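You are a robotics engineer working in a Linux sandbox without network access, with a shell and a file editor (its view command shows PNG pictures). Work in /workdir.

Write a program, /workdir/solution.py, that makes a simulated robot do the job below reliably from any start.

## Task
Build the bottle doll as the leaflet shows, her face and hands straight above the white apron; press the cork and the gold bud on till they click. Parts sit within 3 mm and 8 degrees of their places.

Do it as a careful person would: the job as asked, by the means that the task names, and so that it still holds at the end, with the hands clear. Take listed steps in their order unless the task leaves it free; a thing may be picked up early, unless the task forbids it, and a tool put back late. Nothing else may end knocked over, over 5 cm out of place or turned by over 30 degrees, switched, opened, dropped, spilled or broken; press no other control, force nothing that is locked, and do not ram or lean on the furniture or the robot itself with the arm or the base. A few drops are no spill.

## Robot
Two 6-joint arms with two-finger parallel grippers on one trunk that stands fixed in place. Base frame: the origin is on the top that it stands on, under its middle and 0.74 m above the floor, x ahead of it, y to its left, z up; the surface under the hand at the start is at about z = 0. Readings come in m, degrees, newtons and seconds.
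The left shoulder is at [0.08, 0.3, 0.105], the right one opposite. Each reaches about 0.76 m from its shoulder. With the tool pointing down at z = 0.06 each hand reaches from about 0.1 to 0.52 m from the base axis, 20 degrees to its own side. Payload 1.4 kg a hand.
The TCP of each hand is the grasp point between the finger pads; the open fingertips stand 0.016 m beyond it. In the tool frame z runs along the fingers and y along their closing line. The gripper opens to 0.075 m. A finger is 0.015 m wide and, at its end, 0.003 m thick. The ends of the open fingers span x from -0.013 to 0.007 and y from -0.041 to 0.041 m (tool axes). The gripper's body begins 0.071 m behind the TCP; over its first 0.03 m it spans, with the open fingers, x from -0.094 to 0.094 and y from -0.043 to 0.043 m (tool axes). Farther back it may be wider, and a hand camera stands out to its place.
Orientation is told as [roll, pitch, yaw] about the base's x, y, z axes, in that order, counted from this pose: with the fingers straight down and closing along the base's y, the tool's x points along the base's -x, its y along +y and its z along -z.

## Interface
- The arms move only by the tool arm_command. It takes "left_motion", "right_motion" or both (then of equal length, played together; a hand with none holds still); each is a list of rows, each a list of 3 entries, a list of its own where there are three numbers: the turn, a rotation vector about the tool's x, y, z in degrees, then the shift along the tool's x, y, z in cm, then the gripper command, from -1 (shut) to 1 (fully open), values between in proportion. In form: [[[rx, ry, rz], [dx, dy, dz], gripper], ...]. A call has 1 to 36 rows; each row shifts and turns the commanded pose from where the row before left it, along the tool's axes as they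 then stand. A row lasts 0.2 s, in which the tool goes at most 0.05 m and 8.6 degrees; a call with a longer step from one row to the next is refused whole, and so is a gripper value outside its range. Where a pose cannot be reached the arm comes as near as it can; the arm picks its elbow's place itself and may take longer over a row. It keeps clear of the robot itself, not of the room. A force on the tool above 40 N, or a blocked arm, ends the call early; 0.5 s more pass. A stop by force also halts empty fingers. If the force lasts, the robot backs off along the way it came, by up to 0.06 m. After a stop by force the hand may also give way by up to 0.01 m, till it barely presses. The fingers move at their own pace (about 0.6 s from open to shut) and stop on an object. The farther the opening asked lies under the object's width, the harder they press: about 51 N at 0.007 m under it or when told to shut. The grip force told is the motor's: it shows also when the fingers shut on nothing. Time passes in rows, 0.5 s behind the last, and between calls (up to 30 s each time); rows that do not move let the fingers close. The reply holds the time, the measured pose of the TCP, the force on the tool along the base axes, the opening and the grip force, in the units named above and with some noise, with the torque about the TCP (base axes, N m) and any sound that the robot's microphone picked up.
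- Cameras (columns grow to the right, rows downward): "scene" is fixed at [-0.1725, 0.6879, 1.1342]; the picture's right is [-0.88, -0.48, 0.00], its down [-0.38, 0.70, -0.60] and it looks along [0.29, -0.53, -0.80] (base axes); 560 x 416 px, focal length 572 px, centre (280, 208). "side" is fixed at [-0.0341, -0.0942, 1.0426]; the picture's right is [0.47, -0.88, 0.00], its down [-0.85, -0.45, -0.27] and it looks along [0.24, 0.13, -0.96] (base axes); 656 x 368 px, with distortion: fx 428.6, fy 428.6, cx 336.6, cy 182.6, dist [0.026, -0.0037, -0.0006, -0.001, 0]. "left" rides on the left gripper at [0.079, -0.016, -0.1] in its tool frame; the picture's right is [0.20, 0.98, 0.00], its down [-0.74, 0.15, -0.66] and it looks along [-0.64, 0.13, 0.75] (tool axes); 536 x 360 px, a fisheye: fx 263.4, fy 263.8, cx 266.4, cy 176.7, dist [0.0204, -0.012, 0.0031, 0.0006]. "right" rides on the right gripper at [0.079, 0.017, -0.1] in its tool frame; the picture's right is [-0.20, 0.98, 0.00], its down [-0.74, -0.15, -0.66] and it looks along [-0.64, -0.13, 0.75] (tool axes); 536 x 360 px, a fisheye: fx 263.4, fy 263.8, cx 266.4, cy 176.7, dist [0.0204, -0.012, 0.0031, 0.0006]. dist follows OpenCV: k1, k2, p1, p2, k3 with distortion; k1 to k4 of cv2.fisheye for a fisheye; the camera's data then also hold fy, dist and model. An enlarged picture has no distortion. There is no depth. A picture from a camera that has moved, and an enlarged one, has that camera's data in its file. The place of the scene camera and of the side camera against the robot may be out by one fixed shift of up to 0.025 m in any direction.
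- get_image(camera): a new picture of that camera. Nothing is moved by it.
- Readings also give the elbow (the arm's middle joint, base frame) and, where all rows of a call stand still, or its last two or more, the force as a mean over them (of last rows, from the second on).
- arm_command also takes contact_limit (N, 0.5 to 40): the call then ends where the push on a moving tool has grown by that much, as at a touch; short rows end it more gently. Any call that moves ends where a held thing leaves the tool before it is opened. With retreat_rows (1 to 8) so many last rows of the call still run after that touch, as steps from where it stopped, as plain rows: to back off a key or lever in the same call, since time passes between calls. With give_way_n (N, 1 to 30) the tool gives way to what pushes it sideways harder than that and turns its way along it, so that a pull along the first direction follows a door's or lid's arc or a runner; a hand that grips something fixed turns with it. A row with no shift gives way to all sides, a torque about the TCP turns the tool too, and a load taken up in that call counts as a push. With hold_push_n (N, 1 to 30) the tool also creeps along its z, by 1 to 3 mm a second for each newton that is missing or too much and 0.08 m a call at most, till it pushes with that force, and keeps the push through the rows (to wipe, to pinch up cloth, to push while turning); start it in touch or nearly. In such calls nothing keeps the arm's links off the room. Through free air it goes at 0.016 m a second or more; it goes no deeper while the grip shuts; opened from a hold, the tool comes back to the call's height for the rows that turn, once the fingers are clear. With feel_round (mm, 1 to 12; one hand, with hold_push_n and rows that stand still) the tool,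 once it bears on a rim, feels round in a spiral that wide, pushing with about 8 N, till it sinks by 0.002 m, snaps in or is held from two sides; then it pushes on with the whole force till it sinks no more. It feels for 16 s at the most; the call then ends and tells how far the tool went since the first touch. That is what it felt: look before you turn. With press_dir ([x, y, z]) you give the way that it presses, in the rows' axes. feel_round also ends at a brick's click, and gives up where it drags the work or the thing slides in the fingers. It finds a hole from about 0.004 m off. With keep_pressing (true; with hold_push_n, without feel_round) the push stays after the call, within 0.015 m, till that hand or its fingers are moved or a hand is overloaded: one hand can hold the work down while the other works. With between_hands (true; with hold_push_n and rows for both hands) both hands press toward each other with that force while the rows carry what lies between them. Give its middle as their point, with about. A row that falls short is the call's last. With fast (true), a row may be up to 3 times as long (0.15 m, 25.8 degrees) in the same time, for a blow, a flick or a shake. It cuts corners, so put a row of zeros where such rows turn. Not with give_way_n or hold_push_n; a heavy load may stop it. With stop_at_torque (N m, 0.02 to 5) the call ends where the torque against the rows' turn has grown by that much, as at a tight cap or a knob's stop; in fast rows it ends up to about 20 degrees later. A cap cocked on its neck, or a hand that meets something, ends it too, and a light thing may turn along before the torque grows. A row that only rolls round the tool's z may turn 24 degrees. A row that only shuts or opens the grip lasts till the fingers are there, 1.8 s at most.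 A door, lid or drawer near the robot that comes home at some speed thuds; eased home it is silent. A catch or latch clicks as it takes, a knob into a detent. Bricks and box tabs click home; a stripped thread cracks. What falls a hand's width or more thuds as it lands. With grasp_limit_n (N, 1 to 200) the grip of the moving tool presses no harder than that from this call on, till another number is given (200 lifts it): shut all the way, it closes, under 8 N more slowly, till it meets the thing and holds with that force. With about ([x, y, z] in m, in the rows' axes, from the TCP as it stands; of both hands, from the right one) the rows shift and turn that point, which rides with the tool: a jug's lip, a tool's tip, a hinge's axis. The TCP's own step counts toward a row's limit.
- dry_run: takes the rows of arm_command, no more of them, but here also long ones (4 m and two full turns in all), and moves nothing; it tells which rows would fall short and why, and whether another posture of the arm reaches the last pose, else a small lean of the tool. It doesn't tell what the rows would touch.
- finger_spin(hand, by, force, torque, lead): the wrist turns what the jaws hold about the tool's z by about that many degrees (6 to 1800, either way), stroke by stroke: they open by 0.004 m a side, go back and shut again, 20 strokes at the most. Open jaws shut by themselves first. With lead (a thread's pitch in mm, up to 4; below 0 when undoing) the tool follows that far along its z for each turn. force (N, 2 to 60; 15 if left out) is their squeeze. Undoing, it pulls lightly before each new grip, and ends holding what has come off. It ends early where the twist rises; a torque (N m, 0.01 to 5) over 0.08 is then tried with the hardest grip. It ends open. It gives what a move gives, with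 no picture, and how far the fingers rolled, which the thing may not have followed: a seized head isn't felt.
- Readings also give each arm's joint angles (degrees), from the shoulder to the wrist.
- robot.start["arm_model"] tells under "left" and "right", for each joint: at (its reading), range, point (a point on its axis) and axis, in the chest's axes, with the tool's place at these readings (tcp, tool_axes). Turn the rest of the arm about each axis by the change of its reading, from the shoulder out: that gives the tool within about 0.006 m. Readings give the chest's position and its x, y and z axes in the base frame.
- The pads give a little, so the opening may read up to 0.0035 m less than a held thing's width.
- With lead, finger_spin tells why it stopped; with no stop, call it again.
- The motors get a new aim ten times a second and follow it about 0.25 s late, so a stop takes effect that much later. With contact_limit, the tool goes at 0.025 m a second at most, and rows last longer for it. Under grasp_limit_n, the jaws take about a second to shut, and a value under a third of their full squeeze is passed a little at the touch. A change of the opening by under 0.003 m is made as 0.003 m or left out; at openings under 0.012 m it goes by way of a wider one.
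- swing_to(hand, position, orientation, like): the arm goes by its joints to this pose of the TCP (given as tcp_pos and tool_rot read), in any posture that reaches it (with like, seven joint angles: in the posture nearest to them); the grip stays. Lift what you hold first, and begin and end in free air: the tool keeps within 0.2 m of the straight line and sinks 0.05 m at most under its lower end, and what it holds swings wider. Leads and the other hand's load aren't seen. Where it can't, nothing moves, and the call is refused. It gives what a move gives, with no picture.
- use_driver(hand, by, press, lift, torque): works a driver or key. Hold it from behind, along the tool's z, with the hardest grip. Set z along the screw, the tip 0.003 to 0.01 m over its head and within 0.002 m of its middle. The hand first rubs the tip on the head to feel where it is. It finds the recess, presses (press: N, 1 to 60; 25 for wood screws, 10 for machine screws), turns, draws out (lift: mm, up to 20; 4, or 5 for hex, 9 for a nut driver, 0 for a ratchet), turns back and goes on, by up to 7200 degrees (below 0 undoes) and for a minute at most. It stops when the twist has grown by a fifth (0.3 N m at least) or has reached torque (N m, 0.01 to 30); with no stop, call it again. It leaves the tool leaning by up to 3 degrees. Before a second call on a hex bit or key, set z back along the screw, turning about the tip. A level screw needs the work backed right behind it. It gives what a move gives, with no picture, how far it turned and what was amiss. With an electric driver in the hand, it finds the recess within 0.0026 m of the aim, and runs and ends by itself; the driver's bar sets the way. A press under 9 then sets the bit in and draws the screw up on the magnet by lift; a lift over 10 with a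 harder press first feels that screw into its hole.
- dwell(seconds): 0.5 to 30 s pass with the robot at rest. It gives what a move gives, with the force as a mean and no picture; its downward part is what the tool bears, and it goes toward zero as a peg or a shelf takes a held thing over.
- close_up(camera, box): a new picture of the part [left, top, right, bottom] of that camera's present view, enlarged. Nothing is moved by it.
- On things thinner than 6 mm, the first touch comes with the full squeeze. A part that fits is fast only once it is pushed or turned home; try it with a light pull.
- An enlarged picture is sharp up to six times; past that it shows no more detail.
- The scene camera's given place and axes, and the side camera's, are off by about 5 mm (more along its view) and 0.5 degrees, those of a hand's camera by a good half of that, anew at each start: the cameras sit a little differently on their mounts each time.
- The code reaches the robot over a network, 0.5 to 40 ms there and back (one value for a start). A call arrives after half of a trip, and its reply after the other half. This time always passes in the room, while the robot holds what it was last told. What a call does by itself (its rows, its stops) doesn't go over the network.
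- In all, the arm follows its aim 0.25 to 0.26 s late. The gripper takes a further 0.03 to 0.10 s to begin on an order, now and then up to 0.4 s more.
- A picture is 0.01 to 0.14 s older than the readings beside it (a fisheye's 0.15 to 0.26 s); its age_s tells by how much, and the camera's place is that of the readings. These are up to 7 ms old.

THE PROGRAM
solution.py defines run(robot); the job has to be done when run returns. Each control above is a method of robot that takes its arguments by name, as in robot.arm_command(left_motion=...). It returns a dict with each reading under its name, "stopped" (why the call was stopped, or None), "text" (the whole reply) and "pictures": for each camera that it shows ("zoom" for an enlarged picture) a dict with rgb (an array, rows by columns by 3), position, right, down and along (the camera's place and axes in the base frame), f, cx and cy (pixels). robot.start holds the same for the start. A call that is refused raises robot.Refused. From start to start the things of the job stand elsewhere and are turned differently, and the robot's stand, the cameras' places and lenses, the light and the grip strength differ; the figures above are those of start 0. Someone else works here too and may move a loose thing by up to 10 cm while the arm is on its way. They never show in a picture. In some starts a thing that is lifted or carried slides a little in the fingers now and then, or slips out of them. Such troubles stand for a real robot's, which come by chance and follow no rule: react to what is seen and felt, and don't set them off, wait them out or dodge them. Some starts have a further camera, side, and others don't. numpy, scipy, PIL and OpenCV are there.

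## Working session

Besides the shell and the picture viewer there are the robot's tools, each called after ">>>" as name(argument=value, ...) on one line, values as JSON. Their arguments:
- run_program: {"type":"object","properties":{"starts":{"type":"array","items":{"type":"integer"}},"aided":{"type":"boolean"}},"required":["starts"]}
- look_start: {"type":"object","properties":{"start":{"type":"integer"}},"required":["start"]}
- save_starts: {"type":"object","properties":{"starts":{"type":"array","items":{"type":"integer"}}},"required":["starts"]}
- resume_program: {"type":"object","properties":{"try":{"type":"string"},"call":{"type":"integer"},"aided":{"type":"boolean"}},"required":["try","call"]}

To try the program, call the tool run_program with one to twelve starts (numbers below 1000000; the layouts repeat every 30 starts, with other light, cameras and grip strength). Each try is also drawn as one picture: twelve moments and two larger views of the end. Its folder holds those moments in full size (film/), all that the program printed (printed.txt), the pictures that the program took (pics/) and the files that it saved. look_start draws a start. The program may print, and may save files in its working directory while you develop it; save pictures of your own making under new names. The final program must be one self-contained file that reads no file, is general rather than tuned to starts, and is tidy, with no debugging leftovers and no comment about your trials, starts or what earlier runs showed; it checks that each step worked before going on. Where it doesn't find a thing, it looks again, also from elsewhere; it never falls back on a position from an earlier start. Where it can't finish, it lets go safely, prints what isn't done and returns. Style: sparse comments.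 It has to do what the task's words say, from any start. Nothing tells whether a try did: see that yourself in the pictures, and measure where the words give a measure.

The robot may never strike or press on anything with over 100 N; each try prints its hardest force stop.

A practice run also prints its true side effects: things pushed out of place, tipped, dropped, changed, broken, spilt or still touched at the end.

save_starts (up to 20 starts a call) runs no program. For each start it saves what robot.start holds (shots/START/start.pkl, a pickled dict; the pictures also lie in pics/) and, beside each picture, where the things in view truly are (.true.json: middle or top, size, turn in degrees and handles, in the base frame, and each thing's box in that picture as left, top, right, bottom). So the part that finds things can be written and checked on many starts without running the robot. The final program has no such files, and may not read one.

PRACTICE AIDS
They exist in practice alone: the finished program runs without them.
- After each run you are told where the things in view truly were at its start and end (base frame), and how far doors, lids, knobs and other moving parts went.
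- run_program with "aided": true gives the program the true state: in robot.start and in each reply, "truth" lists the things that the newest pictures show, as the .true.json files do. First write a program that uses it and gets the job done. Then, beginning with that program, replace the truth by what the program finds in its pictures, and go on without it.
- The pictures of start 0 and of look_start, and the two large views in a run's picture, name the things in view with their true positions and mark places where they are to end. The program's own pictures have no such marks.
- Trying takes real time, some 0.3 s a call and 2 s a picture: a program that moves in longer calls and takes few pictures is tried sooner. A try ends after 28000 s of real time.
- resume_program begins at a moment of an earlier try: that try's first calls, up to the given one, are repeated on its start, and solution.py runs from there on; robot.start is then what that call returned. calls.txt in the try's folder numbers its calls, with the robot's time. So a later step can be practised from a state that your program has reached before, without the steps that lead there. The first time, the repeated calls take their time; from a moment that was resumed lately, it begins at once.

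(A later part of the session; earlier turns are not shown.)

>>> run_program(starts=[60,61,62,63,68,73,75,76,84,70,71,78], aided=true)

```text
start 60: the program ran to its end; ended at 781 s after 441 calls; force stops 0; side effects: doll cork is still touched; picture: runs/014_start60/film.png
truly, at the start (base frame, m): dress bottle middle [0.411, -0.005, 0.065], turned -15.0 degrees; yarn sash middle [0.28, 0.348, 0.023], turned 83.0 degrees; bodice middle [0.286, 0.26, 0.032], turned -72.0 degrees; pearl necklace middle [0.375, 0.337, 0.023], turned 83.0 degrees; doll head middle [0.195, -0.159, 0.036], turned 27.0 degrees; yarn pad middle [0.365, -0.385, 0.004], turned 71.0 degrees; large water pot middle [0.415, -0.133, 0.014], turned -117.0 degrees; small water pot middle [0.165, -0.306, 0.029], turned 40.0 degrees; long-stemmed cork middle [0.399, 0.242, 0.066], turned 83.0 degrees; gold bud middle [0.267, -0.249, 0.029], turned 86.0 degrees; bodice board middle [0.339, 0.296, 0.009], turned -97.0 degrees; bead board middle [0.272, -0.249, 0.014], turned -94.0 degrees; doll leaflet middle [0.591, -0.031, 0.133], turned -89.0 degrees; yellow t-shirt middle [0.533, 0.619, 0.032], its own corners (two of the hem, then the upper outer ends) [[0.454, 0.615, 0.001], [0.526, 0.623, 0.001], [0.582, 0.521, 0.001], [0.478, 0.696, 0.001]], the middle of its top edge [0.617, 0.596, 0.005], 21% lying open
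truly, at the end (base frame, m): dress bottle middle [0.181, -0.039, 0.068], turned 50.0 degrees; yarn sash middle [0.185, -0.04, 0.088], turned 116.0 degrees; bodice middle [0.192, -0.044, 0.106], turned 50.0 degrees; pearl necklace middle [0.192, -0.042, 0.125], turned 109.0 degrees; doll head middle [0.195, -0.159, 0.036], turned 27.0 degrees; yarn pad middle [0.365, -0.385, 0.004], turned 71.0 degrees; large water pot middle [0.415, -0.133, 0.014], turned -117.0 degrees; small water pot middle [0.165, -0.306, 0.029], turned 40.0 degrees; long-stemmed cork middle [0.197, -0.045, 0.185], turned 99.0 degrees; gold bud middle [0.266, -0.193, 0.029], turned 90.0 degrees; bead board middle [0.272, -0.249, 0.014], turned -94.0 degrees; bodice board middle [0.339, 0.296, 0.009], turned -97.0 degrees; doll leaflet middle [0.591, -0.031, 0.133], turned -89.0 degrees
Stopped: the bottle can't be found. Not done: cork, head, pad, large pot, small pot, bud
The hands aren't clear: the right arm stopped: right hand out of reach, approached as far as the arm can.

start 61: the program ran to its end; ended at 1088 s after 731 calls; force stops 0; side effects: none; picture: runs/014_start61/film.png
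truly, at the start (base frame, m): dress bottle middle [0.365, 0.007, 0.065], turned -156.0 degrees; yarn sash middle [0.341, 0.305, 0.023], turned 86.0 degrees; bodice middle [0.351, 0.217, 0.032], turned -69.0 degrees; pearl necklace middle [0.436, 0.298, 0.023], turned 86.0 degrees; doll head middle [0.284, -0.064, 0.017], turned 156.0 degrees; yarn pad middle [0.247, -0.364, 0.022], turned 46.0 degrees; large water pot middle [0.368, -0.223, 0.032], turned -164.0 degrees; small water pot middle [0.178, -0.369, 0.029], turned 147.0 degrees; long-stemmed cork middle [0.465, 0.206, 0.066], turned 86.0 degrees; gold bud middle [0.27, -0.262, 0.029], turned 96.0 degrees; bodice board middle [0.403, 0.255, 0.009], turned -94.0 degrees; bead board middle [0.275, -0.262, 0.014], turned -84.0 degrees; doll leaflet middle [0.649, 0.075, 0.133], turned -89.0 degrees; yellow t-shirt middle [0.583, 0.569, 0.032], its own corners (two of the hem, then the upper outer ends) [[0.504, 0.565, 0.001], [0.576, 0.573, 0.001], [0.632, 0.471, 0.001], [0.528, 0.646, 0.001]], the middle of its top edge [0.667, 0.546, 0.005], 21% lying open
truly, at the end (base frame, m): dress bottle middle [0.3, 0.039, 0.065], turned -51.0 degrees; yarn sash middle [0.299, 0.039, 0.085], turned 37.0 degrees; bodice middle [0.296, 0.036, 0.105], turned -53.0 degrees; pearl necklace middle [0.299, 0.039, 0.123], turned 34.0 degrees; doll head middle [0.303, 0.042, 0.155], turned -55.0 degrees; yarn pad middle [0.296, 0.038, 0.176], turned 125.0 degrees; large water pot middle [0.295, 0.038, 0.194], turned -145.0 degrees; small water pot middle [0.293, 0.037, 0.219], turned -90.0 degrees; long-stemmed cork middle [0.296, 0.038, 0.179], turned 39.0 degrees; gold bud middle [0.291, 0.036, 0.242], turned -138.0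 degrees; bead board middle [0.275, -0.262, 0.014], turned -84.0 degrees; bodice board middle [0.403, 0.255, 0.009], turned -94.0 degrees; yellow t-shirt middle [0.583, 0.569, 0.032], its own corners (two of the hem, then the upper outer ends) [[0.504, 0.565, 0.001], [0.576, 0.573, 0.001], [0.632, 0.471, 0.001], [0.528, 0.646, 0.001]], the middle of its top edge [0.667, 0.546, 0.005], 21% lying open
The doll is built.

start 62: the program ran to its end; ended at 1108 s after 733 calls; force stops 0; side effects: none; picture: runs/014_start62/film.png
truly, at the start (base frame, m): dress bottle middle [0.445, -0.004, 0.065], turned 41.0 degrees; yarn sash middle [0.35, 0.228, 0.023], turned 90.0 degrees; bodice middle [0.366, 0.142, 0.032], turned -65.0 degrees; pearl necklace middle [0.445, 0.228, 0.023], turned 90.0 degrees; doll head middle [0.336, -0.3, 0.037], turned -15.0 degrees; yarn pad middle [0.407, -0.38, 0.022], turned -61.0 degrees; large water pot middle [0.533, -0.395, 0.017], turned 17.0 degrees; small water pot middle [0.54, -0.352, 0.014], turned -118.0 degrees; long-stemmed cork middle [0.48, 0.138, 0.066], turned 90.0 degrees; gold bud middle [0.392, -0.335, 0.029], turned 86.0 degrees; bead board middle [0.397, -0.335, 0.014], turned -94.0 degrees; bodice board middle [0.415, 0.183, 0.009], turned -90.0 degrees; yellow t-shirt middle [0.583, 0.519, 0.032], its own corners (two of the hem, then the upper outer ends) [[0.504, 0.515, 0.001], [0.576, 0.523, 0.001], [0.632, 0.421, 0.001], [0.528, 0.596, 0.001]], the middle of its top edge [0.667, 0.496, 0.005], 21% lying open; doll leaflet middle [0.653, -0.05, 0.133], turned -89.0 degrees
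truly, at the end (base frame, m): dress bottle middle [0.307, 0.004, 0.065], turned -52.0 degrees; yarn sash middle [0.307, 0.004, 0.085], turned -6.0 degrees; bodice middle [0.303, 0.001, 0.105], turned -52.0 degrees; pearl necklace middle [0.307, 0.003, 0.123], turned 44.0 degrees; doll head middle [0.312, 0.009, 0.154], turned -52.0 degrees; yarn pad middle [0.307, 0.006, 0.176], turned -46.0 degrees; large water pot middle [0.308, 0.007, 0.194], turned 32.0 degrees; small water pot middle [0.308, 0.008, 0.219], turned -6.0 degrees; long-stemmed cork middle [0.308, 0.007, 0.179], turned 50.0 degrees; gold bud middle [0.308, 0.009, 0.242], turned -180.0 degrees; bead board middle [0.397, -0.335, 0.014], turned -94.0 degrees; bodice board middle [0.415, 0.183, 0.009], turned -90.0 degrees; yellow t-shirt middle [0.583, 0.519, 0.032], its own corners (two of the hem, then the upper outer ends) [[0.504, 0.515, 0.001], [0.576, 0.523, 0.001], [0.632, 0.421, 0.001], [0.528, 0.596, 0.001]], the middle of its top edge [0.667, 0.496, 0.005], 21% lying open
The doll is built.

start 63: the program ran to its end; ended at 1062 s after 728 calls; force stops 0; side effects: none; picture: runs/014_start63/film.png
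truly, at the start (base frame, m): dress bottle middle [0.406, -0.143, 0.065], turned 100.0 degrees; yarn sash middle [0.259, 0.227, 0.023], turned 89.0 degrees; bodice middle [0.274, 0.14, 0.032], turned -66.0 degrees; pearl necklace middle [0.354, 0.226, 0.023], turned 89.0 degrees; doll head middle [0.312, -0.15, 0.017], turned -125.0 degrees; yarn pad middle [0.209, -0.274, 0.022], turned -33.0 degrees; large water pot middle [0.272, -0.374, 0.032], turned -167.0 degrees; small water pot middle [0.21, -0.329, 0.029], turned -168.0 degrees; long-stemmed cork middle [0.388, 0.135, 0.066], turned 89.0 degrees; gold bud middle [0.262, -0.319, 0.029], turned 76.0 degrees; bodice board middle [0.323, 0.181, 0.009], turned -91.0 degrees; bead board middle [0.266, -0.32, 0.014], turned -104.0 degrees; doll leaflet middle [0.601, -0.123, 0.133], turned -93.0 degrees; yellow t-shirt middle [0.533, 0.519, 0.032], its own corners (two of the hem, then the upper outer ends) [[0.454, 0.515, 0.001], [0.526, 0.523, 0.001], [0.582, 0.421, 0.001], [0.478, 0.596, 0.001]], the middle of its top edge [0.617, 0.496, 0.005], 21% lying open
truly, at the end (base frame, m): dress bottle middle [0.311, 0.002, 0.065], turned -49.0 degrees; yarn sash middle [0.311, 0.002, 0.085], turned 25.0 degrees; bodice middle [0.307, 0.0, 0.105], turned -50.0 degrees; pearl necklace middle [0.31, 0.002, 0.123], turned 47.0 degrees; doll head middle [0.315, 0.005, 0.155], turned -49.0 degrees; yarn pad middle [0.309, -0.001, 0.176], turned -74.0 degrees; large water pot middle [0.309, -0.002, 0.194], turned -131.0 degrees; small water pot middle [0.309, -0.004, 0.219], turned -164.0 degrees; long-stemmed cork middle [0.31, -0.001, 0.179], turned 40.0 degrees; gold bud middle [0.309, -0.005, 0.242], turned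 104.0 degrees; bead board middle [0.266, -0.32, 0.014], turned -104.0 degrees; bodice board middle [0.323, 0.181, 0.009], turned -91.0 degrees; yellow t-shirt middle [0.533, 0.519, 0.032], its own corners (two of the hem, then the upper outer ends) [[0.454, 0.515, 0.001], [0.526, 0.523, 0.001], [0.582, 0.421, 0.001], [0.478, 0.596, 0.001]], the middle of its top edge [0.617, 0.496, 0.005], 21% lying open; doll leaflet middle [0.601, -0.123, 0.133], turned -93.0 degrees
The doll is built.

start 68: the program ran to its end; ended at 1197 s after 752 calls; force stops 0; side effects: doll bud is still touched; picture: runs/014_start68/film.png
truly, at the start (base frame, m): dress bottle middle [0.41, -0.004, 0.065], turned 177.0 degrees; yarn sash middle [0.326, 0.287, 0.023], turned 97.0 degrees; bodice middle [0.353, 0.203, 0.032], turned -58.0 degrees; pearl necklace middle [0.42, 0.299, 0.023], turned 97.0 degrees; doll head middle [0.231, -0.112, 0.016], turned 84.0 degrees; yarn pad middle [0.49, -0.273, 0.004], turned -128.0 degrees; large water pot middle [0.437, -0.217, 0.032], turned -81.0 degrees; small water pot middle [0.345, -0.133, 0.011], turned -134.0 degrees; long-stemmed cork middle [0.466, 0.214, 0.066], turned 97.0 degrees; gold bud middle [0.335, -0.25, 0.029], turned 95.0 degrees; bodice board middle [0.396, 0.251, 0.009], turned -83.0 degrees; bead board middle [0.34, -0.25, 0.014], turned -85.0 degrees; yellow t-shirt middle [0.583, 0.569, 0.032], its own corners (two of the hem, then the upper outer ends) [[0.504, 0.565, 0.001], [0.576, 0.573, 0.001], [0.632, 0.471, 0.001], [0.528, 0.646, 0.001]], the middle of its top edge [0.667, 0.546, 0.005], 21% lying open; doll leaflet middle [0.657, 0.022, 0.133], turned -88.0 degrees
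truly, at the end (base frame, m): dress bottle middle [0.41, -0.254, 0.084], turned -103.0 degrees; yarn sash middle [0.411, -0.254, 0.104], turned 3.0 degrees; bodice middle [0.407, -0.253, 0.124], turned -102.0 degrees; pearl necklace middle [0.412, -0.254, 0.141], turned 0.0 degrees; doll head middle [0.419, -0.254, 0.173], turned -102.0 degrees; yarn pad middle [0.412, -0.252, 0.195], turned -104.0 degrees; large water pot middle [0.412, -0.251, 0.213], turned -89.0 degrees; small water pot middle [0.412, -0.25, 0.238], turned 143.0 degrees; long-stemmed cork middle [0.412, -0.251, 0.197], turned 14.0 degrees; gold bud middle [0.412, -0.249, 0.261], turned 152.0 degrees; bead board middle [0.339, -0.254, 0.014], turned -86.0 degrees; bodice board middle [0.396, 0.25, 0.009], turned -83.0 degrees; doll leaflet middle [0.657, 0.022, 0.133], turned -88.0 degrees
Stopped: the bottle can't be found. Not done: bud
The hands aren't clear: the right arm stopped: stopped in row 11 (right hand): the arm was blocked; the commanded pose is now the measured one.

start 73: the program ran to its end; ended at 840 s after 572 calls; force stops 0; side effects: none; picture: runs/014_start73/film.png
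truly, at the start (base frame, m): dress bottle middle [0.374, 0.097, 0.065], turned 92.0 degrees; yarn sash middle [0.251, 0.307, 0.023], turned 108.0 degrees; bodice middle [0.293, 0.23, 0.032], turned -47.0 degrees; pearl necklace middle [0.341, 0.337, 0.023], turned 108.0 degrees; doll head middle [0.246, -0.287, 0.036], turned -7.0 degrees; yarn pad middle [0.356, -0.253, 0.022], turned 25.0 degrees; large water pot middle [0.408, -0.125, 0.02], turned 168.0 degrees; small water pot middle [0.414, -0.237, 0.029], turned 166.0 degrees; long-stemmed cork middle [0.402, 0.262, 0.066], turned 108.0 degrees; gold bud middle [0.303, -0.235, 0.029], turned 116.0 degrees; bodice board middle [0.327, 0.285, 0.009], turned -72.0 degrees; bead board middle [0.308, -0.233, 0.014], turned -64.0 degrees; doll leaflet middle [0.6, -0.032, 0.133], turned -86.0 degrees; yellow t-shirt middle [0.533, 0.619, 0.032], its own corners (two of the hem, then the upper outer ends) [[0.454, 0.615, 0.001], [0.526, 0.623, 0.001], [0.582, 0.521, 0.001], [0.478, 0.696, 0.001]], the middle of its top edge [0.617, 0.596, 0.005], 21% lying open
truly, at the end (base frame, m): dress bottle middle [0.307, 0.002, 0.065], turned -49.0 degrees; yarn sash middle [0.308, 0.002, 0.085], turned 89.0 degrees; bodice middle [0.305, -0.001, 0.105], turned -49.0 degrees; pearl necklace middle [0.307, 0.002, 0.123], turned 44.0 degrees; doll head middle [0.313, 0.006, 0.154], turned -50.0 degrees; yarn pad middle [0.308, 0.002, 0.176], turned 107.0 degrees; large water pot middle [0.308, 0.002, 0.194], turned -163.0 degrees; small water pot middle [0.309, 0.003, 0.219], turned -165.0 degrees; long-stemmed cork middle [0.308, 0.003, 0.178], turned 70.0 degrees; gold bud middle [0.309, 0.003, 0.242], turned -161.0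 degrees; bodice board middle [0.327, 0.285, 0.009], turned -72.0 degrees; bead board middle [0.308, -0.233, 0.014], turned -64.0 degrees; yellow t-shirt middle [0.533, 0.619, 0.032], its own corners (two of the hem, then the upper outer ends) [[0.454, 0.615, 0.001], [0.526, 0.623, 0.001], [0.582, 0.521, 0.001], [0.478, 0.696, 0.001]], the middle of its top edge [0.617, 0.596, 0.005], 21% lying open
The doll is built.

start 75: the program ran to its end; ended at 1429 s after 884 calls; force stops 0; side effects: none; picture: runs/014_start75/film.png
truly, at the start (base frame, m): dress bottle middle [0.309, 0.097, 0.065], turned -14.0 degrees; yarn sash middle [0.327, 0.345, 0.023], turned 76.0 degrees; bodice middle [0.322, 0.257, 0.032], turned -79.0 degrees; pearl necklace middle [0.419, 0.322, 0.023], turned 76.0 degrees; doll head middle [0.261, -0.31, 0.036], turned -32.0 degrees; yarn pad middle [0.34, -0.325, 0.022], turned 171.0 degrees; large water pot middle [0.419, -0.236, 0.032], turned -42.0 degrees; small water pot middle [0.288, -0.13, 0.015], turned 152.0 degrees; long-stemmed cork middle [0.431, 0.227, 0.066], turned 76.0 degrees; gold bud middle [0.325, -0.24, 0.029], turned 103.0 degrees; bodice board middle [0.379, 0.286, 0.009], turned -104.0 degrees; bead board middle [0.33, -0.239, 0.014], turned -77.0 degrees; doll leaflet middle [0.638, 0.1, 0.133], turned -90.0 degrees; yellow t-shirt middle [0.583, 0.619, 0.032], its own corners (two of the hem, then the upper outer ends) [[0.504, 0.615, 0.001], [0.576, 0.623, 0.001], [0.632, 0.521, 0.001], [0.528, 0.696, 0.001]], the middle of its top edge [0.667, 0.596, 0.005], 21% lying open
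truly, at the end (base frame, m): dress bottle middle [0.35, 0.071, 0.028], turned -8.0 degrees; yarn sash middle [0.352, 0.091, 0.028], turned -7.0 degrees; bodice middle [0.356, 0.11, 0.032], turned -8.0 degrees; pearl necklace middle [0.358, 0.13, 0.028], turned -7.0 degrees; doll head middle [0.363, 0.161, 0.026], turned -8.0 degrees; yarn pad middle [0.366, 0.182, 0.035], turned -46.0 degrees; large water pot middle [0.368, 0.199, 0.038], turned -3.0 degrees; small water pot middle [0.373, 0.229, 0.041], turned -151.0 degrees; long-stemmed cork middle [0.366, 0.184, 0.036], turned 163.0 degrees; gold bud middle [0.337, 0.299, 0.026], turned -83.0 degrees; bodice board middle [0.379, 0.286, 0.009], turned -104.0 degrees; bead board middle [0.33, -0.239, 0.014], turned -77.0 degrees; yellow t-shirt middle [0.583, 0.619, 0.032], its own corners (two of the hem, then the upper outer ends) [[0.504, 0.615, 0.001], [0.576, 0.623, 0.001], [0.632, 0.521, 0.001], [0.528, 0.696, 0.001]], the middle of its top edge [0.667, 0.596, 0.005], 21% lying open
Stopped: the bottle can't be found. Not done: bud

start 76: the program ran to its end; ended at 943 s after 601 calls; force stops 0; side effects: none; picture: runs/014_start76/film.png
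truly, at the start (base frame, m): dress bottle middle [0.335, 0.096, 0.065], turned 169.0 degrees; yarn sash middle [0.322, 0.364, 0.023], turned 97.0 degrees; bodice middle [0.348, 0.28, 0.032], turned -58.0 degrees; pearl necklace middle [0.416, 0.376, 0.023], turned 97.0 degrees; doll head middle [0.29, -0.207, 0.036], turned 34.0 degrees; yarn pad middle [0.29, -0.32, 0.013], turned 179.0 degrees; large water pot middle [0.391, -0.241, 0.032], turned -165.0 degrees; small water pot middle [0.261, -0.092, 0.014], turned -173.0 degrees; long-stemmed cork middle [0.462, 0.29, 0.066], turned 97.0 degrees; gold bud middle [0.336, -0.191, 0.029], turned 107.0 degrees; bodice board middle [0.392, 0.327, 0.009], turned -83.0 degrees; bead board middle [0.341, -0.189, 0.014], turned -73.0 degrees; doll leaflet middle [0.653, 0.161, 0.133], turned -89.0 degrees; yellow t-shirt middle [0.583, 0.669, 0.032], its own corners (two of the hem, then the upper outer ends) [[0.504, 0.665, 0.001], [0.576, 0.673, 0.001], [0.632, 0.571, 0.001], [0.528, 0.746, 0.001]], the middle of its top edge [0.667, 0.646, 0.005], 21% lying open
truly, at the end (base frame, m): dress bottle middle [0.329, 0.048, 0.065], turned -74.0 degrees; yarn sash middle [0.329, 0.048, 0.085], turned 16.0 degrees; bodice middle [0.324, 0.047, 0.105], turned -74.0 degrees; pearl necklace middle [0.329, 0.048, 0.123], turned 16.0 degrees; doll head middle [0.335, 0.05, 0.154], turned -76.0 degrees; yarn pad middle [0.323, -0.381, 0.004], turned -145.0 degrees; large water pot middle [0.391, -0.241, 0.032], turned -165.0 degrees; small water pot middle [0.261, -0.092, 0.014], turned -173.0 degrees; long-stemmed cork middle [0.329, 0.048, 0.178], turned -36.0 degrees; gold bud middle [0.336, -0.19, 0.029], turned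 107.0 degrees; bead board middle [0.341, -0.189, 0.014], turned -73.0 degrees; bodice board middle [0.392, 0.327, 0.009], turned -83.0 degrees; doll leaflet middle [0.653, 0.161, 0.133], turned -89.0 degrees
Stopped: the pad won't go into place. Not done: pad, large pot, small pot, bud
The hands aren't clear: the pad sticks.

start 84: the program ran to its end; ended at 1104 s after 755 calls; force stops 0; side effects: none; picture: runs/014_start84/film.png
truly, at the start (base frame, m): dress bottle middle [0.391, -0.089, 0.065], turned -16.0 degrees; yarn sash middle [0.302, 0.273, 0.023], turned 97.0 degrees; bodice middle [0.329, 0.189, 0.032], turned -58.0 degrees; pearl necklace middle [0.396, 0.285, 0.023], turned 97.0 degrees; doll head middle [0.265, -0.223, 0.036], turned -119.0 degrees; yarn pad middle [0.333, -0.414, 0.013], turned 130.0 degrees; large water pot middle [0.483, -0.209, 0.018], turned 173.0 degrees; small water pot middle [0.384, -0.438, 0.016], turned -2.0 degrees; long-stemmed cork middle [0.442, 0.2, 0.066], turned 97.0 degrees; gold bud middle [0.329, -0.293, 0.029], turned 68.0 degrees; bodice board middle [0.372, 0.237, 0.009], turned -83.0 degrees; bead board middle [0.333, -0.295, 0.014], turned -112.0 degrees; yellow t-shirt middle [0.583, 0.569, 0.032], its own corners (two of the hem, then the upper outer ends) [[0.504, 0.565, 0.001], [0.576, 0.573, 0.001], [0.632, 0.471, 0.001], [0.528, 0.646, 0.001]], the middle of its top edge [0.667, 0.546, 0.005], 21% lying open; doll leaflet middle [0.642, -0.001, 0.133], turned -89.0 degrees
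truly, at the end (base frame, m): dress bottle middle [0.343, 0.036, 0.03], turned -8.0 degrees; yarn sash middle [0.345, 0.056, 0.03], turned 40.0 degrees; bodice middle [0.347, 0.076, 0.035], turned -8.0 degrees; pearl necklace middle [0.35, 0.094, 0.031], turned 5.0 degrees; doll head middle [0.357, 0.125, 0.029], turned -10.0 degrees; yarn pad middle [0.357, 0.146, 0.036], turned -13.0 degrees; large water pot middle [0.36, 0.166, 0.038], turned 159.0 degrees; small water pot middle [0.363, 0.19, 0.039], turned 174.0 degrees; long-stemmed cork middle [0.357, 0.148, 0.036], turned 3.0 degrees; gold bud middle [0.338, 0.228, 0.026], turned -73.0 degrees; bodice board middle [0.372, 0.237, 0.009], turned -83.0 degrees; doll leaflet middle [0.642, -0.001, 0.133], turned -89.0 degrees; bead board middle [0.333, -0.295, 0.014], turned -112.0 degrees; yellow t-shirt middle [0.583, 0.569, 0.032], its own corners (two of the hem, then the upper outer ends) [[0.504, 0.565, 0.001], [0.576, 0.573, 0.001], [0.632, 0.471, 0.001], [0.528, 0.646, 0.001]], the middle of its top edge [0.667, 0.546, 0.005], 21% lying open
Stopped: the bud won't go into place. Not done: bud
The hands aren't clear: the bud isn't as it was.

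start 70: the program ran to its end; ended at 836 s after 583 calls; force stops 0; side effects: none; picture: runs/014_start70/film.png
truly, at the start (base frame, m): dress bottle middle [0.471, 0.019, 0.065], turned -69.0 degrees; yarn sash middle [0.34, 0.253, 0.023], turned 91.0 degrees; bodice middle [0.357, 0.166, 0.032], turned -64.0 degrees; pearl necklace middle [0.435, 0.254, 0.023], turned 91.0 degrees; doll head middle [0.274, -0.37, 0.036], turned 9.0 degrees; yarn pad middle [0.226, -0.305, 0.022], turned 44.0 degrees; large water pot middle [0.328, -0.231, 0.032], turned 179.0 degrees; small water pot middle [0.369, -0.323, 0.029], turned -128.0 degrees; long-stemmed cork middle [0.471, 0.164, 0.066], turned 91.0 degrees; gold bud middle [0.331, -0.3, 0.029], turned 67.0 degrees; bead board middle [0.335, -0.302, 0.014], turned -113.0 degrees; bodice board middle [0.405, 0.209, 0.009], turned -89.0 degrees; yellow t-shirt middle [0.583, 0.519, 0.032], its own corners (two of the hem, then the upper outer ends) [[0.504, 0.515, 0.001], [0.576, 0.523, 0.001], [0.632, 0.421, 0.001], [0.528, 0.596, 0.001]], the middle of its top edge [0.667, 0.496, 0.005], 21% lying open; doll leaflet middle [0.659, -0.061, 0.133], turned -88.0 degrees
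truly, at the end (base frame, m): dress bottle middle [0.305, 0.0, 0.065], turned -50.0 degrees; yarn sash middle [0.305, 0.0, 0.085], turned 53.0 degrees; bodice middle [0.302, -0.003, 0.105], turned -52.0 degrees; pearl necklace middle [0.306, 0.0, 0.123], turned 49.0 degrees; doll head middle [0.311, 0.004, 0.154], turned -50.0 degrees; yarn pad middle [0.306, -0.001, 0.176], turned 137.0 degrees; large water pot middle [0.306, -0.002, 0.194], turned -145.0 degrees; small water pot middle [0.306, -0.002, 0.219], turned -77.0 degrees; long-stemmed cork middle [0.306, -0.002, 0.178], turned 39.0 degrees; gold bud middle [0.306, -0.003, 0.242], turned 92.0 degrees; bead board middle [0.335, -0.301, 0.014], turned -113.0 degrees; bodice board middle [0.405, 0.208, 0.009], turned -89.0 degrees; yellow t-shirt middle [0.583, 0.519, 0.032], its own corners (two of the hem, then the upper outer ends) [[0.504, 0.515, 0.001], [0.576, 0.523, 0.001], [0.632, 0.421, 0.001], [0.528, 0.596, 0.001]], the middle of its top edge [0.667, 0.496, 0.005], 21% lying open
The doll is built.

start 71: the program ran to its end; ended at 907 s after 617 calls; force stops 0; side effects: none; picture: runs/014_start71/film.png
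truly, at the start (base frame, m): dress bottle middle [0.432, 0.006, 0.065], turned -72.0 degrees; yarn sash middle [0.334, 0.308, 0.023], turned 85.0 degrees; bodice middle [0.343, 0.22, 0.032], turned -70.0 degrees; pearl necklace middle [0.429, 0.3, 0.023], turned 85.0 degrees; doll head middle [0.381, -0.228, 0.036], turned 42.0 degrees; yarn pad middle [0.383, -0.323, 0.022], turned -65.0 degrees; large water pot middle [0.218, -0.179, 0.032], turned -36.0 degrees; small water pot middle [0.25, -0.35, 0.029], turned 31.0 degrees; long-stemmed cork middle [0.456, 0.207, 0.066], turned 85.0 degrees; gold bud middle [0.267, -0.288, 0.029], turned 69.0 degrees; bodice board middle [0.395, 0.258, 0.009], turned -95.0 degrees; bead board middle [0.272, -0.29, 0.014], turned -111.0 degrees; doll leaflet middle [0.642, -0.119, 0.133], turned -92.0 degrees; yellow t-shirt middle [0.583, 0.569, 0.032], its own corners (two of the hem, then the upper outer ends) [[0.504, 0.565, 0.001], [0.576, 0.573, 0.001], [0.632, 0.471, 0.001], [0.528, 0.646, 0.001]], the middle of its top edge [0.667, 0.546, 0.005], 21% lying open
truly, at the end (base frame, m): dress bottle middle [0.306, 0.001, 0.065], turned -52.0 degrees; yarn sash middle [0.306, 0.002, 0.085], turned 32.0 degrees; bodice middle [0.303, -0.001, 0.105], turned -54.0 degrees; pearl necklace middle [0.306, 0.002, 0.123], turned 31.0 degrees; doll head middle [0.311, 0.005, 0.155], turned -53.0 degrees; yarn pad middle [0.303, 0.0, 0.176], turned -58.0 degrees; large water pot middle [0.303, -0.001, 0.194], turned -58.0 degrees; small water pot middle [0.302, -0.002, 0.219], turned 66.0 degrees; long-stemmed cork middle [0.304, 0.0, 0.179], turned 66.0 degrees; gold bud middle [0.302, -0.002, 0.242], turned 107.0 degrees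; bead board middle [0.272, -0.29, 0.014], turned -111.0 degrees; bodice board middle [0.395, 0.258, 0.009], turned -95.0 degrees; yellow t-shirt middle [0.583, 0.569, 0.032], its own corners (two of the hem, then the upper outer ends) [[0.504, 0.565, 0.001], [0.576, 0.573, 0.001], [0.632, 0.471, 0.001], [0.528, 0.646, 0.001]], the middle of its top edge [0.667, 0.546, 0.005], 21% lying open; doll leaflet middle [0.642, -0.119, 0.133], turned -92.0 degrees
The doll is built.

start 78: the program ran to its end; ended at 892 s after 605 calls; force stops 0; side effects: none; picture: runs/014_start78/film.png
truly, at the start (base frame, m): dress bottle middle [0.424, 0.04, 0.065], turned 15.0 degrees; yarn sash middle [0.318, 0.29, 0.023], turned 96.0 degrees; bodice middle [0.343, 0.205, 0.032], turned -59.0 degrees; pearl necklace middle [0.413, 0.299, 0.023], turned 96.0 degrees; doll head middle [0.372, -0.168, 0.036], turned 2.0 degrees; yarn pad middle [0.287, -0.135, 0.022], turned -46.0 degrees; large water pot middle [0.257, -0.318, 0.032], turned -68.0 degrees; small water pot middle [0.356, -0.312, 0.029], turned -72.0 degrees; long-stemmed cork middle [0.456, 0.213, 0.066], turned 96.0 degrees; gold bud middle [0.289, -0.239, 0.029], turned 117.0 degrees; bodice board middle [0.387, 0.252, 0.009], turned -84.0 degrees; bead board middle [0.293, -0.237, 0.014], turned -63.0 degrees; yellow t-shirt middle [0.583, 0.569, 0.032], its own corners (two of the hem, then the upper outer ends) [[0.504, 0.565, 0.001], [0.576, 0.573, 0.001], [0.632, 0.471, 0.001], [0.528, 0.646, 0.001]], the middle of its top edge [0.667, 0.546, 0.005], 21% lying open; doll leaflet middle [0.649, 0.058, 0.133], turned -85.0 degrees
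truly, at the end (base frame, m): dress bottle middle [0.31, 0.001, 0.065], turned -48.0 degrees; yarn sash middle [0.31, 0.001, 0.085], turned 47.0 degrees; bodice middle [0.307, -0.002, 0.105], turned -49.0 degrees; pearl necklace middle [0.31, 0.0, 0.123], turned 48.0 degrees; doll head middle [0.315, 0.005, 0.154], turned -48.0 degrees; yarn pad middle [0.31, 0.001, 0.176], turned -22.0 degrees; large water pot middle [0.31, 0.002, 0.194], turned 26.0 degrees; small water pot middle [0.31, 0.002, 0.219], turned -22.0 degrees; long-stemmed cork middle [0.31, 0.001, 0.178], turned 55.0 degrees; gold bud middle [0.311, 0.002, 0.242], turned 108.0 degrees; bodice board middle [0.387, 0.252, 0.009], turned -84.0 degrees; bead board middle [0.293, -0.237, 0.014], turned -63.0 degrees; yellow t-shirt middle [0.583, 0.569, 0.032], its own corners (two of the hem, then the upper outer ends) [[0.504, 0.565, 0.001], [0.576, 0.573, 0.001], [0.632, 0.471, 0.001], [0.528, 0.646, 0.001]], the middle of its top edge [0.667, 0.546, 0.005], 21% lying open
The doll is built.
```

```bash
cd /workdir; for s in 61 62 63 70 71 73 78; do echo "== $s"; grep -h "SETBACK\|reply\|bud\b.*\(\[\)\|Traceback" runs/014_start$s/notes.txt | grep -v "found\|plan\|held" | cut -c1-170; done
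```

```text
== 61
[259 399s c93]   reply: None [('heard', 'snap')]
[300 463s c105] SETBACK the head isn't as it was
[332 511s c111] SETBACK the head sticks
[344 533s c112]   reply: None [('right hand out of reach, approached as far as the arm can', "row 2 (row 2: the arm would meet the robot's body; short by 0.003 m and 0.0 
[344 533s c112] SETBACK the right arm stopped: right hand out of reach, approached as far as the arm can
[347 539s c113]   reply: None [('right hand out of reach, approached as far as the arm can', "row 2 (row 2: the arm would meet the robot's body; short by 0.006 m and 5.0 
[347 539s c113] SETBACK the right arm stopped: right hand out of reach, approached as far as the arm can
[403 620s c123]   reply: None [('right hand out of reach, approached as far as the arm can', "row 4 (row 4: the arm would meet the robot's body; short by 0.006 m and 0.0 
[404 621s c123] SETBACK the right arm stopped: right hand out of reach, approached as far as the arm can
[434 665s c129] SETBACK the pad sticks
[457 692s c133] SETBACK the pad sticks
[561 831s c153]   reply: None [('right hand out of reach, approached as far as the arm can', "row 3 (row 3: the arm would meet the robot's body; short by 0.003 m and 0.0 
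[562 833s c153] SETBACK the right arm stopped: right hand out of reach, approached as far as the arm can
[610 911s c169] grasp bud right open 39 off[-5.3 -6.1  1.6] tilt 21.4/0 miss [ -2.7 -13.1  -8.7] lag [-4.3 13.3 -6.4] lean 66
[613 916s c169] SETBACK the grip on the bud isn't right
[616 923s c170]   reply: None [('right hand out of reach, approached as far as the arm can', "row 3 (row 3: the arm would meet the robot's body; short by 0.003 m and 5.0 
[616 923s c170] SETBACK the right arm stopped: right hand out of reach, approached as far as the arm can
[625 942s c173] grasp bud right open 25 off[-0.5 -0.9  2.4] tilt 10.0/0 miss [ 1.8 -1.   1.1] lag [ 5.9 -2.9  2.4] lean 11
[640 964s c175] set down bud off[ 0.2 -0.8  0.1] tilt 0.0/0
[648 975s c176] grasp bud right open 39 off[-0.6 -3.4  0.5] tilt 7.3/0 miss [-0.3  0.4  0.2] lag [ 3.9 -0.2  3. ] lean 45
[668 1001s c180] aligned bud watched True [  0.4   0.1 242. ] lag [4.2 0.  3.1] off[ 0.  -2.  -1.1] tilt 0.2/2 | off[2.1 0.8 0. ] tilt 0.3/0 dyaw 0.0
[676 1011s c180]   reply: None [('heard', 'snap')]
[677 1012s c180] seated bud [ 1.1 -0.3  2.6 -0. ] True | off[ 2.1 -0.2  0. ] tilt 0.3/0 dyaw 0.0
[690 1028s c183] sits bud [ 0.5  1.7  0.4 -0. ] off[ 0.4 -2.2 -0.3] tilt 0.6/1 | off[ 0.7 -0.1  0. ] tilt 0.4/0 dyaw -0.7
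[702 1050s c189] grasp bud right open 39 off[3.8 4.8 0.1] tilt 7.0/1 miss [ 1.1 -0.6 -0.4] lag [ 3.9 -1.3  0.8] lean 38
[714 1066s c190]   reply: stopped in row 4 (right hand): the arm was blocked; the commanded pose is now the measured one [('stopped in row 4 (right hand)', 'the arm was b
[714 1066s c190] SETBACK the right arm stopped: stopped in row 4 (right hand): the arm was blocked; the commanded pose is now the measured one
[724 1078s c192] sits bud [ 1.9  1.3  9.4 -0. ] off[ 6.   3.2 -0.8] tilt 9.2/4 | off[-0.7 -1.5  0. ] tilt 0.5/0 dyaw -0.8
== 62
[86 174s c59] SETBACK the sash isn't as it was
[90 180s c63] SETBACK the sash isn't as it was
[302 467s c105]   reply: None [('heard', 'snap')]
[399 604s c122] SETBACK the pad sticks
[416 626s c127] SETBACK the pad sticks
[531 787s c152] SETBACK the small pot isn't as it was
[581 863s c170] grasp bud right open 39 off[-3.9 -1.4  6.3] tilt 4.1/0 miss [ 0.3  0.1 -0.1] lag [-0.9 -0.6 -4.3] lean 4
[597 884s c173] SETBACK the bud isn't as it was
[625 938s c182] grasp bud right open 39 off[-1.7 -3.3  1.1] tilt 7.9/0 miss [ 0.4 -0.3 -0.1] lag [-0.7  0.7 -3.8] lean 45
[641 960s c186] aligned bud watched True [  0.3  -0.2 241.7] lag [-0.4  1.4 -0.7] off[ 2.  -0.7 -0.3] tilt 0.2/2 | off[3.3 0.8 0.2] tilt 0.2/0 dyaw -0.2
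[648 969s c186]   reply: None [('heard', 'snap')]
[649 970s c186] seated bud [ 2.8  0.1  2.5 -0. ] True | off[3.3 0.8 0.2] tilt 0.2/0 dyaw -0.2
[665 989s c192] sits bud [ 4.   3.9 19.8  0. ] off[ 2.2 -0.3  1.4] tilt 20.0/0 | off[ 2.6 -0.1  0.2] tilt 0.3/0 dyaw -0.4
[670 1006s c199] SETBACK the bud isn't as it was
[673 1009s c200] sits bud [ 1.9  1.8 10.   0. ] off[ 1.6 -1.1 -0.2] tilt 10.2/0 | off[ 2.5 -0.1  0.2] tilt 0.3/0 dyaw -0.4
[678 1024s c205] SETBACK the bud isn't as it was
[682 1029s c207] sits bud [1.6 2.3 7.9 0. ] off[2.5 1.6 0.4] tilt 7.6/0 | off[2.4 0.  0.2] tilt 0.3/0 dyaw -0.4
[693 1052s c213] grasp bud left open 39 off[-1.1 -0.9  0.5] tilt 13.1/0 miss [-0.3 -0.1  0.1] lag [ 0.4 -1.   0.9] lean 58
[715 1080s c213] seated bud [8.7 0.9 5.  0. ] False | off[3.5 0.  0.2] tilt 0.3/0 dyaw 3.6
[724 1091s c215] sits bud [0.6 1.5 0.8 0. ] off[-0.5 -4.3 -0.2] tilt 0.9/3 | off[1.4 0.6 0.3] tilt 0.2/0 dyaw 1.1
== 63
[274 437s c97] SETBACK the cork sticks
[301 471s c102]   reply: None [('heard', 'snap')]
[338 526s c112] SETBACK the head isn't as it was
[419 640s c126] SETBACK the pad sticks
[436 660s c130] SETBACK the pad sticks
[455 685s c134] SETBACK the pad sticks
[474 708s c138] SETBACK the pad sticks
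[625 916s c172] grasp bud right open 39 off[-2.6 -3.8  2.7] tilt 8.2/0 miss [0.9 0.7 0.4] lag [0.9 2.3 1.6] lean 46
[647 942s c175] aligned bud watched True [  0.1   0.7 241.4] lag [-1.1  2.7  3.5] off[-0.8 -0.9  0.2] tilt 0.3/3 | off[-1.2  0.7 -0.1] tilt 0.2/0 dyaw 0.9
[653 949s c176]   reply: None [('heard', 'snap')]
[654 951s c176] seated bud [1.8 0.8 0.4 0. ] True | off[-1.2  0.7 -0.1] tilt 0.2/0 dyaw 0.9
[669 969s c183] sits bud [ 3.8  4.7 13.6  0. ] off[-5.7 -4.3  2.3] tilt 13.7/0 | off[-0.9  0.3 -0.1] tilt 0.2/0 dyaw 1.4
[674 984s c187] SETBACK the bud isn't as it was
[677 987s c189] sits bud [2.  1.7 4.4 0. ] off[-0.6  0.4 -0.3] tilt 4.4/0 | off[-0.9  0.4 -0.1] tilt 0.2/0 dyaw 1.3
[689 1010s c194] grasp bud right open 39 off[-1.1 -0.6  0.3] tilt 10.0/0 miss [-0.2 -0.2  0.6] lag [-0.2  1.7  0.8] lean 55
[711 1037s c194] seated bud [5.6 2.6 1.5 0. ] False | off[-0.9  0.4 -0. ] tilt 0.2/0 dyaw 1.3
[721 1051s c196] sits bud [0.8 0.5 0.3 0. ] off[ 2.3  5.2 -1.6] tilt 0.5/4 | off[-0.6 -0.2 -0.1] tilt 0.4/0 dyaw 1.0
== 70
[252 389s c93]   reply: None [('heard', 'snap')]
[538 777s c149] grasp bud right open 39 off[-3.  -0.1  0.6] tilt 7.0/0 miss [-0.4 -0.3 -0.8] lag [-0.7  1.   0. ] lean 44
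[555 800s c153] aligned bud watched True [  0.4  -0.1 242.1] lag [-0.8  1.3  1.8] off[ 1.  -0.5  0. ] tilt 1.2/2 | off[ 1.9  0.8 -0.1] tilt 0.4/0 dyaw 0.8
[562 808s c153]   reply: None [('heard', 'snap')]
[563 809s c153] seated bud [2.8 1.1 1.7 0. ] True | off[ 1.9  0.8 -0.1] tilt 0.4/0 dyaw 0.8
[575 823s c157] sits bud [0.6 1.1 1.  0. ] off[ 1.4  0.9 -1. ] tilt 1.4/1 | off[ 2.7 -0.  -0.1] tilt 0.4/0 dyaw 0.0
== 71
[134 245s c77] SETBACK the bodice isn't as it was
[255 407s c105]   reply: None [('heard', 'snap')]
[356 552s c128] SETBACK the pad sticks
[375 574s c132] SETBACK the pad sticks
[524 782s c166] grasp bud right open 39 off[-0.2 -4.9  2.3] tilt 8.1/0 miss [ 0.3 -0.2  0.6] lag [-1.6  3.   1.7] lean 45
[547 808s c170] aligned bud watched True [  0.2  -0.1 242.6] lag [0.6 1.  1.7] off[ 1.9 -1.8 -0.6] tilt 0.6/3 | off[ 2.4 -1.2 -0.2] tilt 0.1/0 dyaw 0.3
[554 817s c170]   reply: None [('heard', 'snap')]
[555 818s c170] seated bud [0.9 0.7 1.8 0. ] True | off[ 2.4 -1.2 -0.2] tilt 0.1/0 dyaw 0.3
[567 833s c173] sits bud [0.2 1.8 0.7 0. ] off[ 2.  -1.5 -0.4] tilt 0.8/0 | off[ 2.4 -1.3 -0.2] tilt 0.1/0 dyaw -0.1
[578 856s c181] grasp bud right open 39 off[ 2.6 -1.5 -0.5] tilt 15.0/0 miss [-0.5  0.5  0.3] lag [1.3 2.2 0.5] lean 52
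[600 884s c181] seated bud [ 6.3  0.8  9.1 -0. ] False | off[ 2.4 -0.3 -0.2] tilt 0.1/0 dyaw 1.9
[610 897s c183] sits bud [ 0.4  1.3  1.5 -0. ] off[ 5.6  2.4 -0.8] tilt 1.4/3 | off[ 1.7 -1.  -0.2] tilt 0.1/0 dyaw -0.2
== 73
[254 417s c100]   reply: None [('heard', 'snap')]
[355 554s c118] SETBACK the pad sticks
[375 579s c122] SETBACK the pad sticks
[524 776s c150] grasp bud right open 39 off[-3.7 -0.2  0.7] tilt 7.1/0 miss [0.4 0.2 0.1] lag [-2.6 -1.2 -0.9] lean 45
[544 802s c154] aligned bud watched True [ -0.2   0.4 241. ] lag [-1.5  0.5 -0.7] off[-0.1 -0.9 -0.2] tilt 0.3/3 | off[ 1.2 -0.2 -0.1] tilt 0.3/0 dyaw -0.1
[551 811s c154]   reply: None [('heard', 'snap')]
[552 812s c154] seated bud [ 2.4  0.2  3.9 -0. ] True | off[ 0.2 -0.2 -0.1] tilt 0.3/0 dyaw -0.1
[564 827s c158] sits bud [ 0.5  1.4  1.2 -0. ] off[-0.  -0.2 -0.6] tilt 1.1/1 | off[ 1.7  0.8 -0.1] tilt 0.2/0 dyaw 0.0
== 78
[258 397s c94]   reply: None [('heard', 'snap')]
[384 566s c116]   reply: None [('right hand out of reach, approached as far as the arm can', "row 5 (row 5: the arm would meet the robot's body; short by 0.004 m and 0.0 
[385 568s c116] SETBACK the right arm stopped: right hand out of reach, approached as far as the arm can
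[513 758s c153] grasp bud right open 39 off[-4.3 -1.6  2.8] tilt 8.1/0 miss [ 0.3  0.7 -0.3] lag [0.5 1.5 1.3] lean 45
[531 780s c157] aligned bud watched True [  0.1  -0.4 241.4] lag [-0.1  0.8  4. ] off[-1.2  2.3 -0.8] tilt 0.3/2 | off[-0.6  2.6 -0. ] tilt 0.2/0 dyaw 0.8
[537 788s c157]   reply: None [('heard', 'snap')]
[538 789s c157] seated bud [1.  0.6 0.6 0. ] True | off[-0.6  2.6 -0. ] tilt 0.2/0 dyaw 0.8
[553 807s c164] sits bud [ 3.7  4.8 13.8  0. ] off[-5.9 -2.3  2.5] tilt 13.9/0 | off[-0.2  2.3  0. ] tilt 0.2/0 dyaw 0.1
[558 823s c170] SETBACK the bud isn't as it was
[561 826s c172] sits bud [2.3 2.5 3.9 0. ] off[-0.   2.8  0.5] tilt 4.1/0 | off[-0.2  2.1  0. ] tilt 0.2/0 dyaw 0.0
[571 845s c178] grasp bud left open 39 off[-4.9  3.1  0.4] tilt 18.5/0 miss [-0.4 -0.4 -0.1] lag [ 0.5 -0.6 -1.3] lean 56
[587 865s c178] seated bud [3.1 3.  1.2 0. ] False | off[-0.2  2.2  0. ] tilt 0.2/0 dyaw 0.0
[596 876s c180] sits bud [0.1 1.4 0.8 0. ] off[-2.4  0.4 -0.6] tilt 0.9/1 | off[-0.9  1.4  0. ] tilt 0.2/0 dyaw 0.2
```

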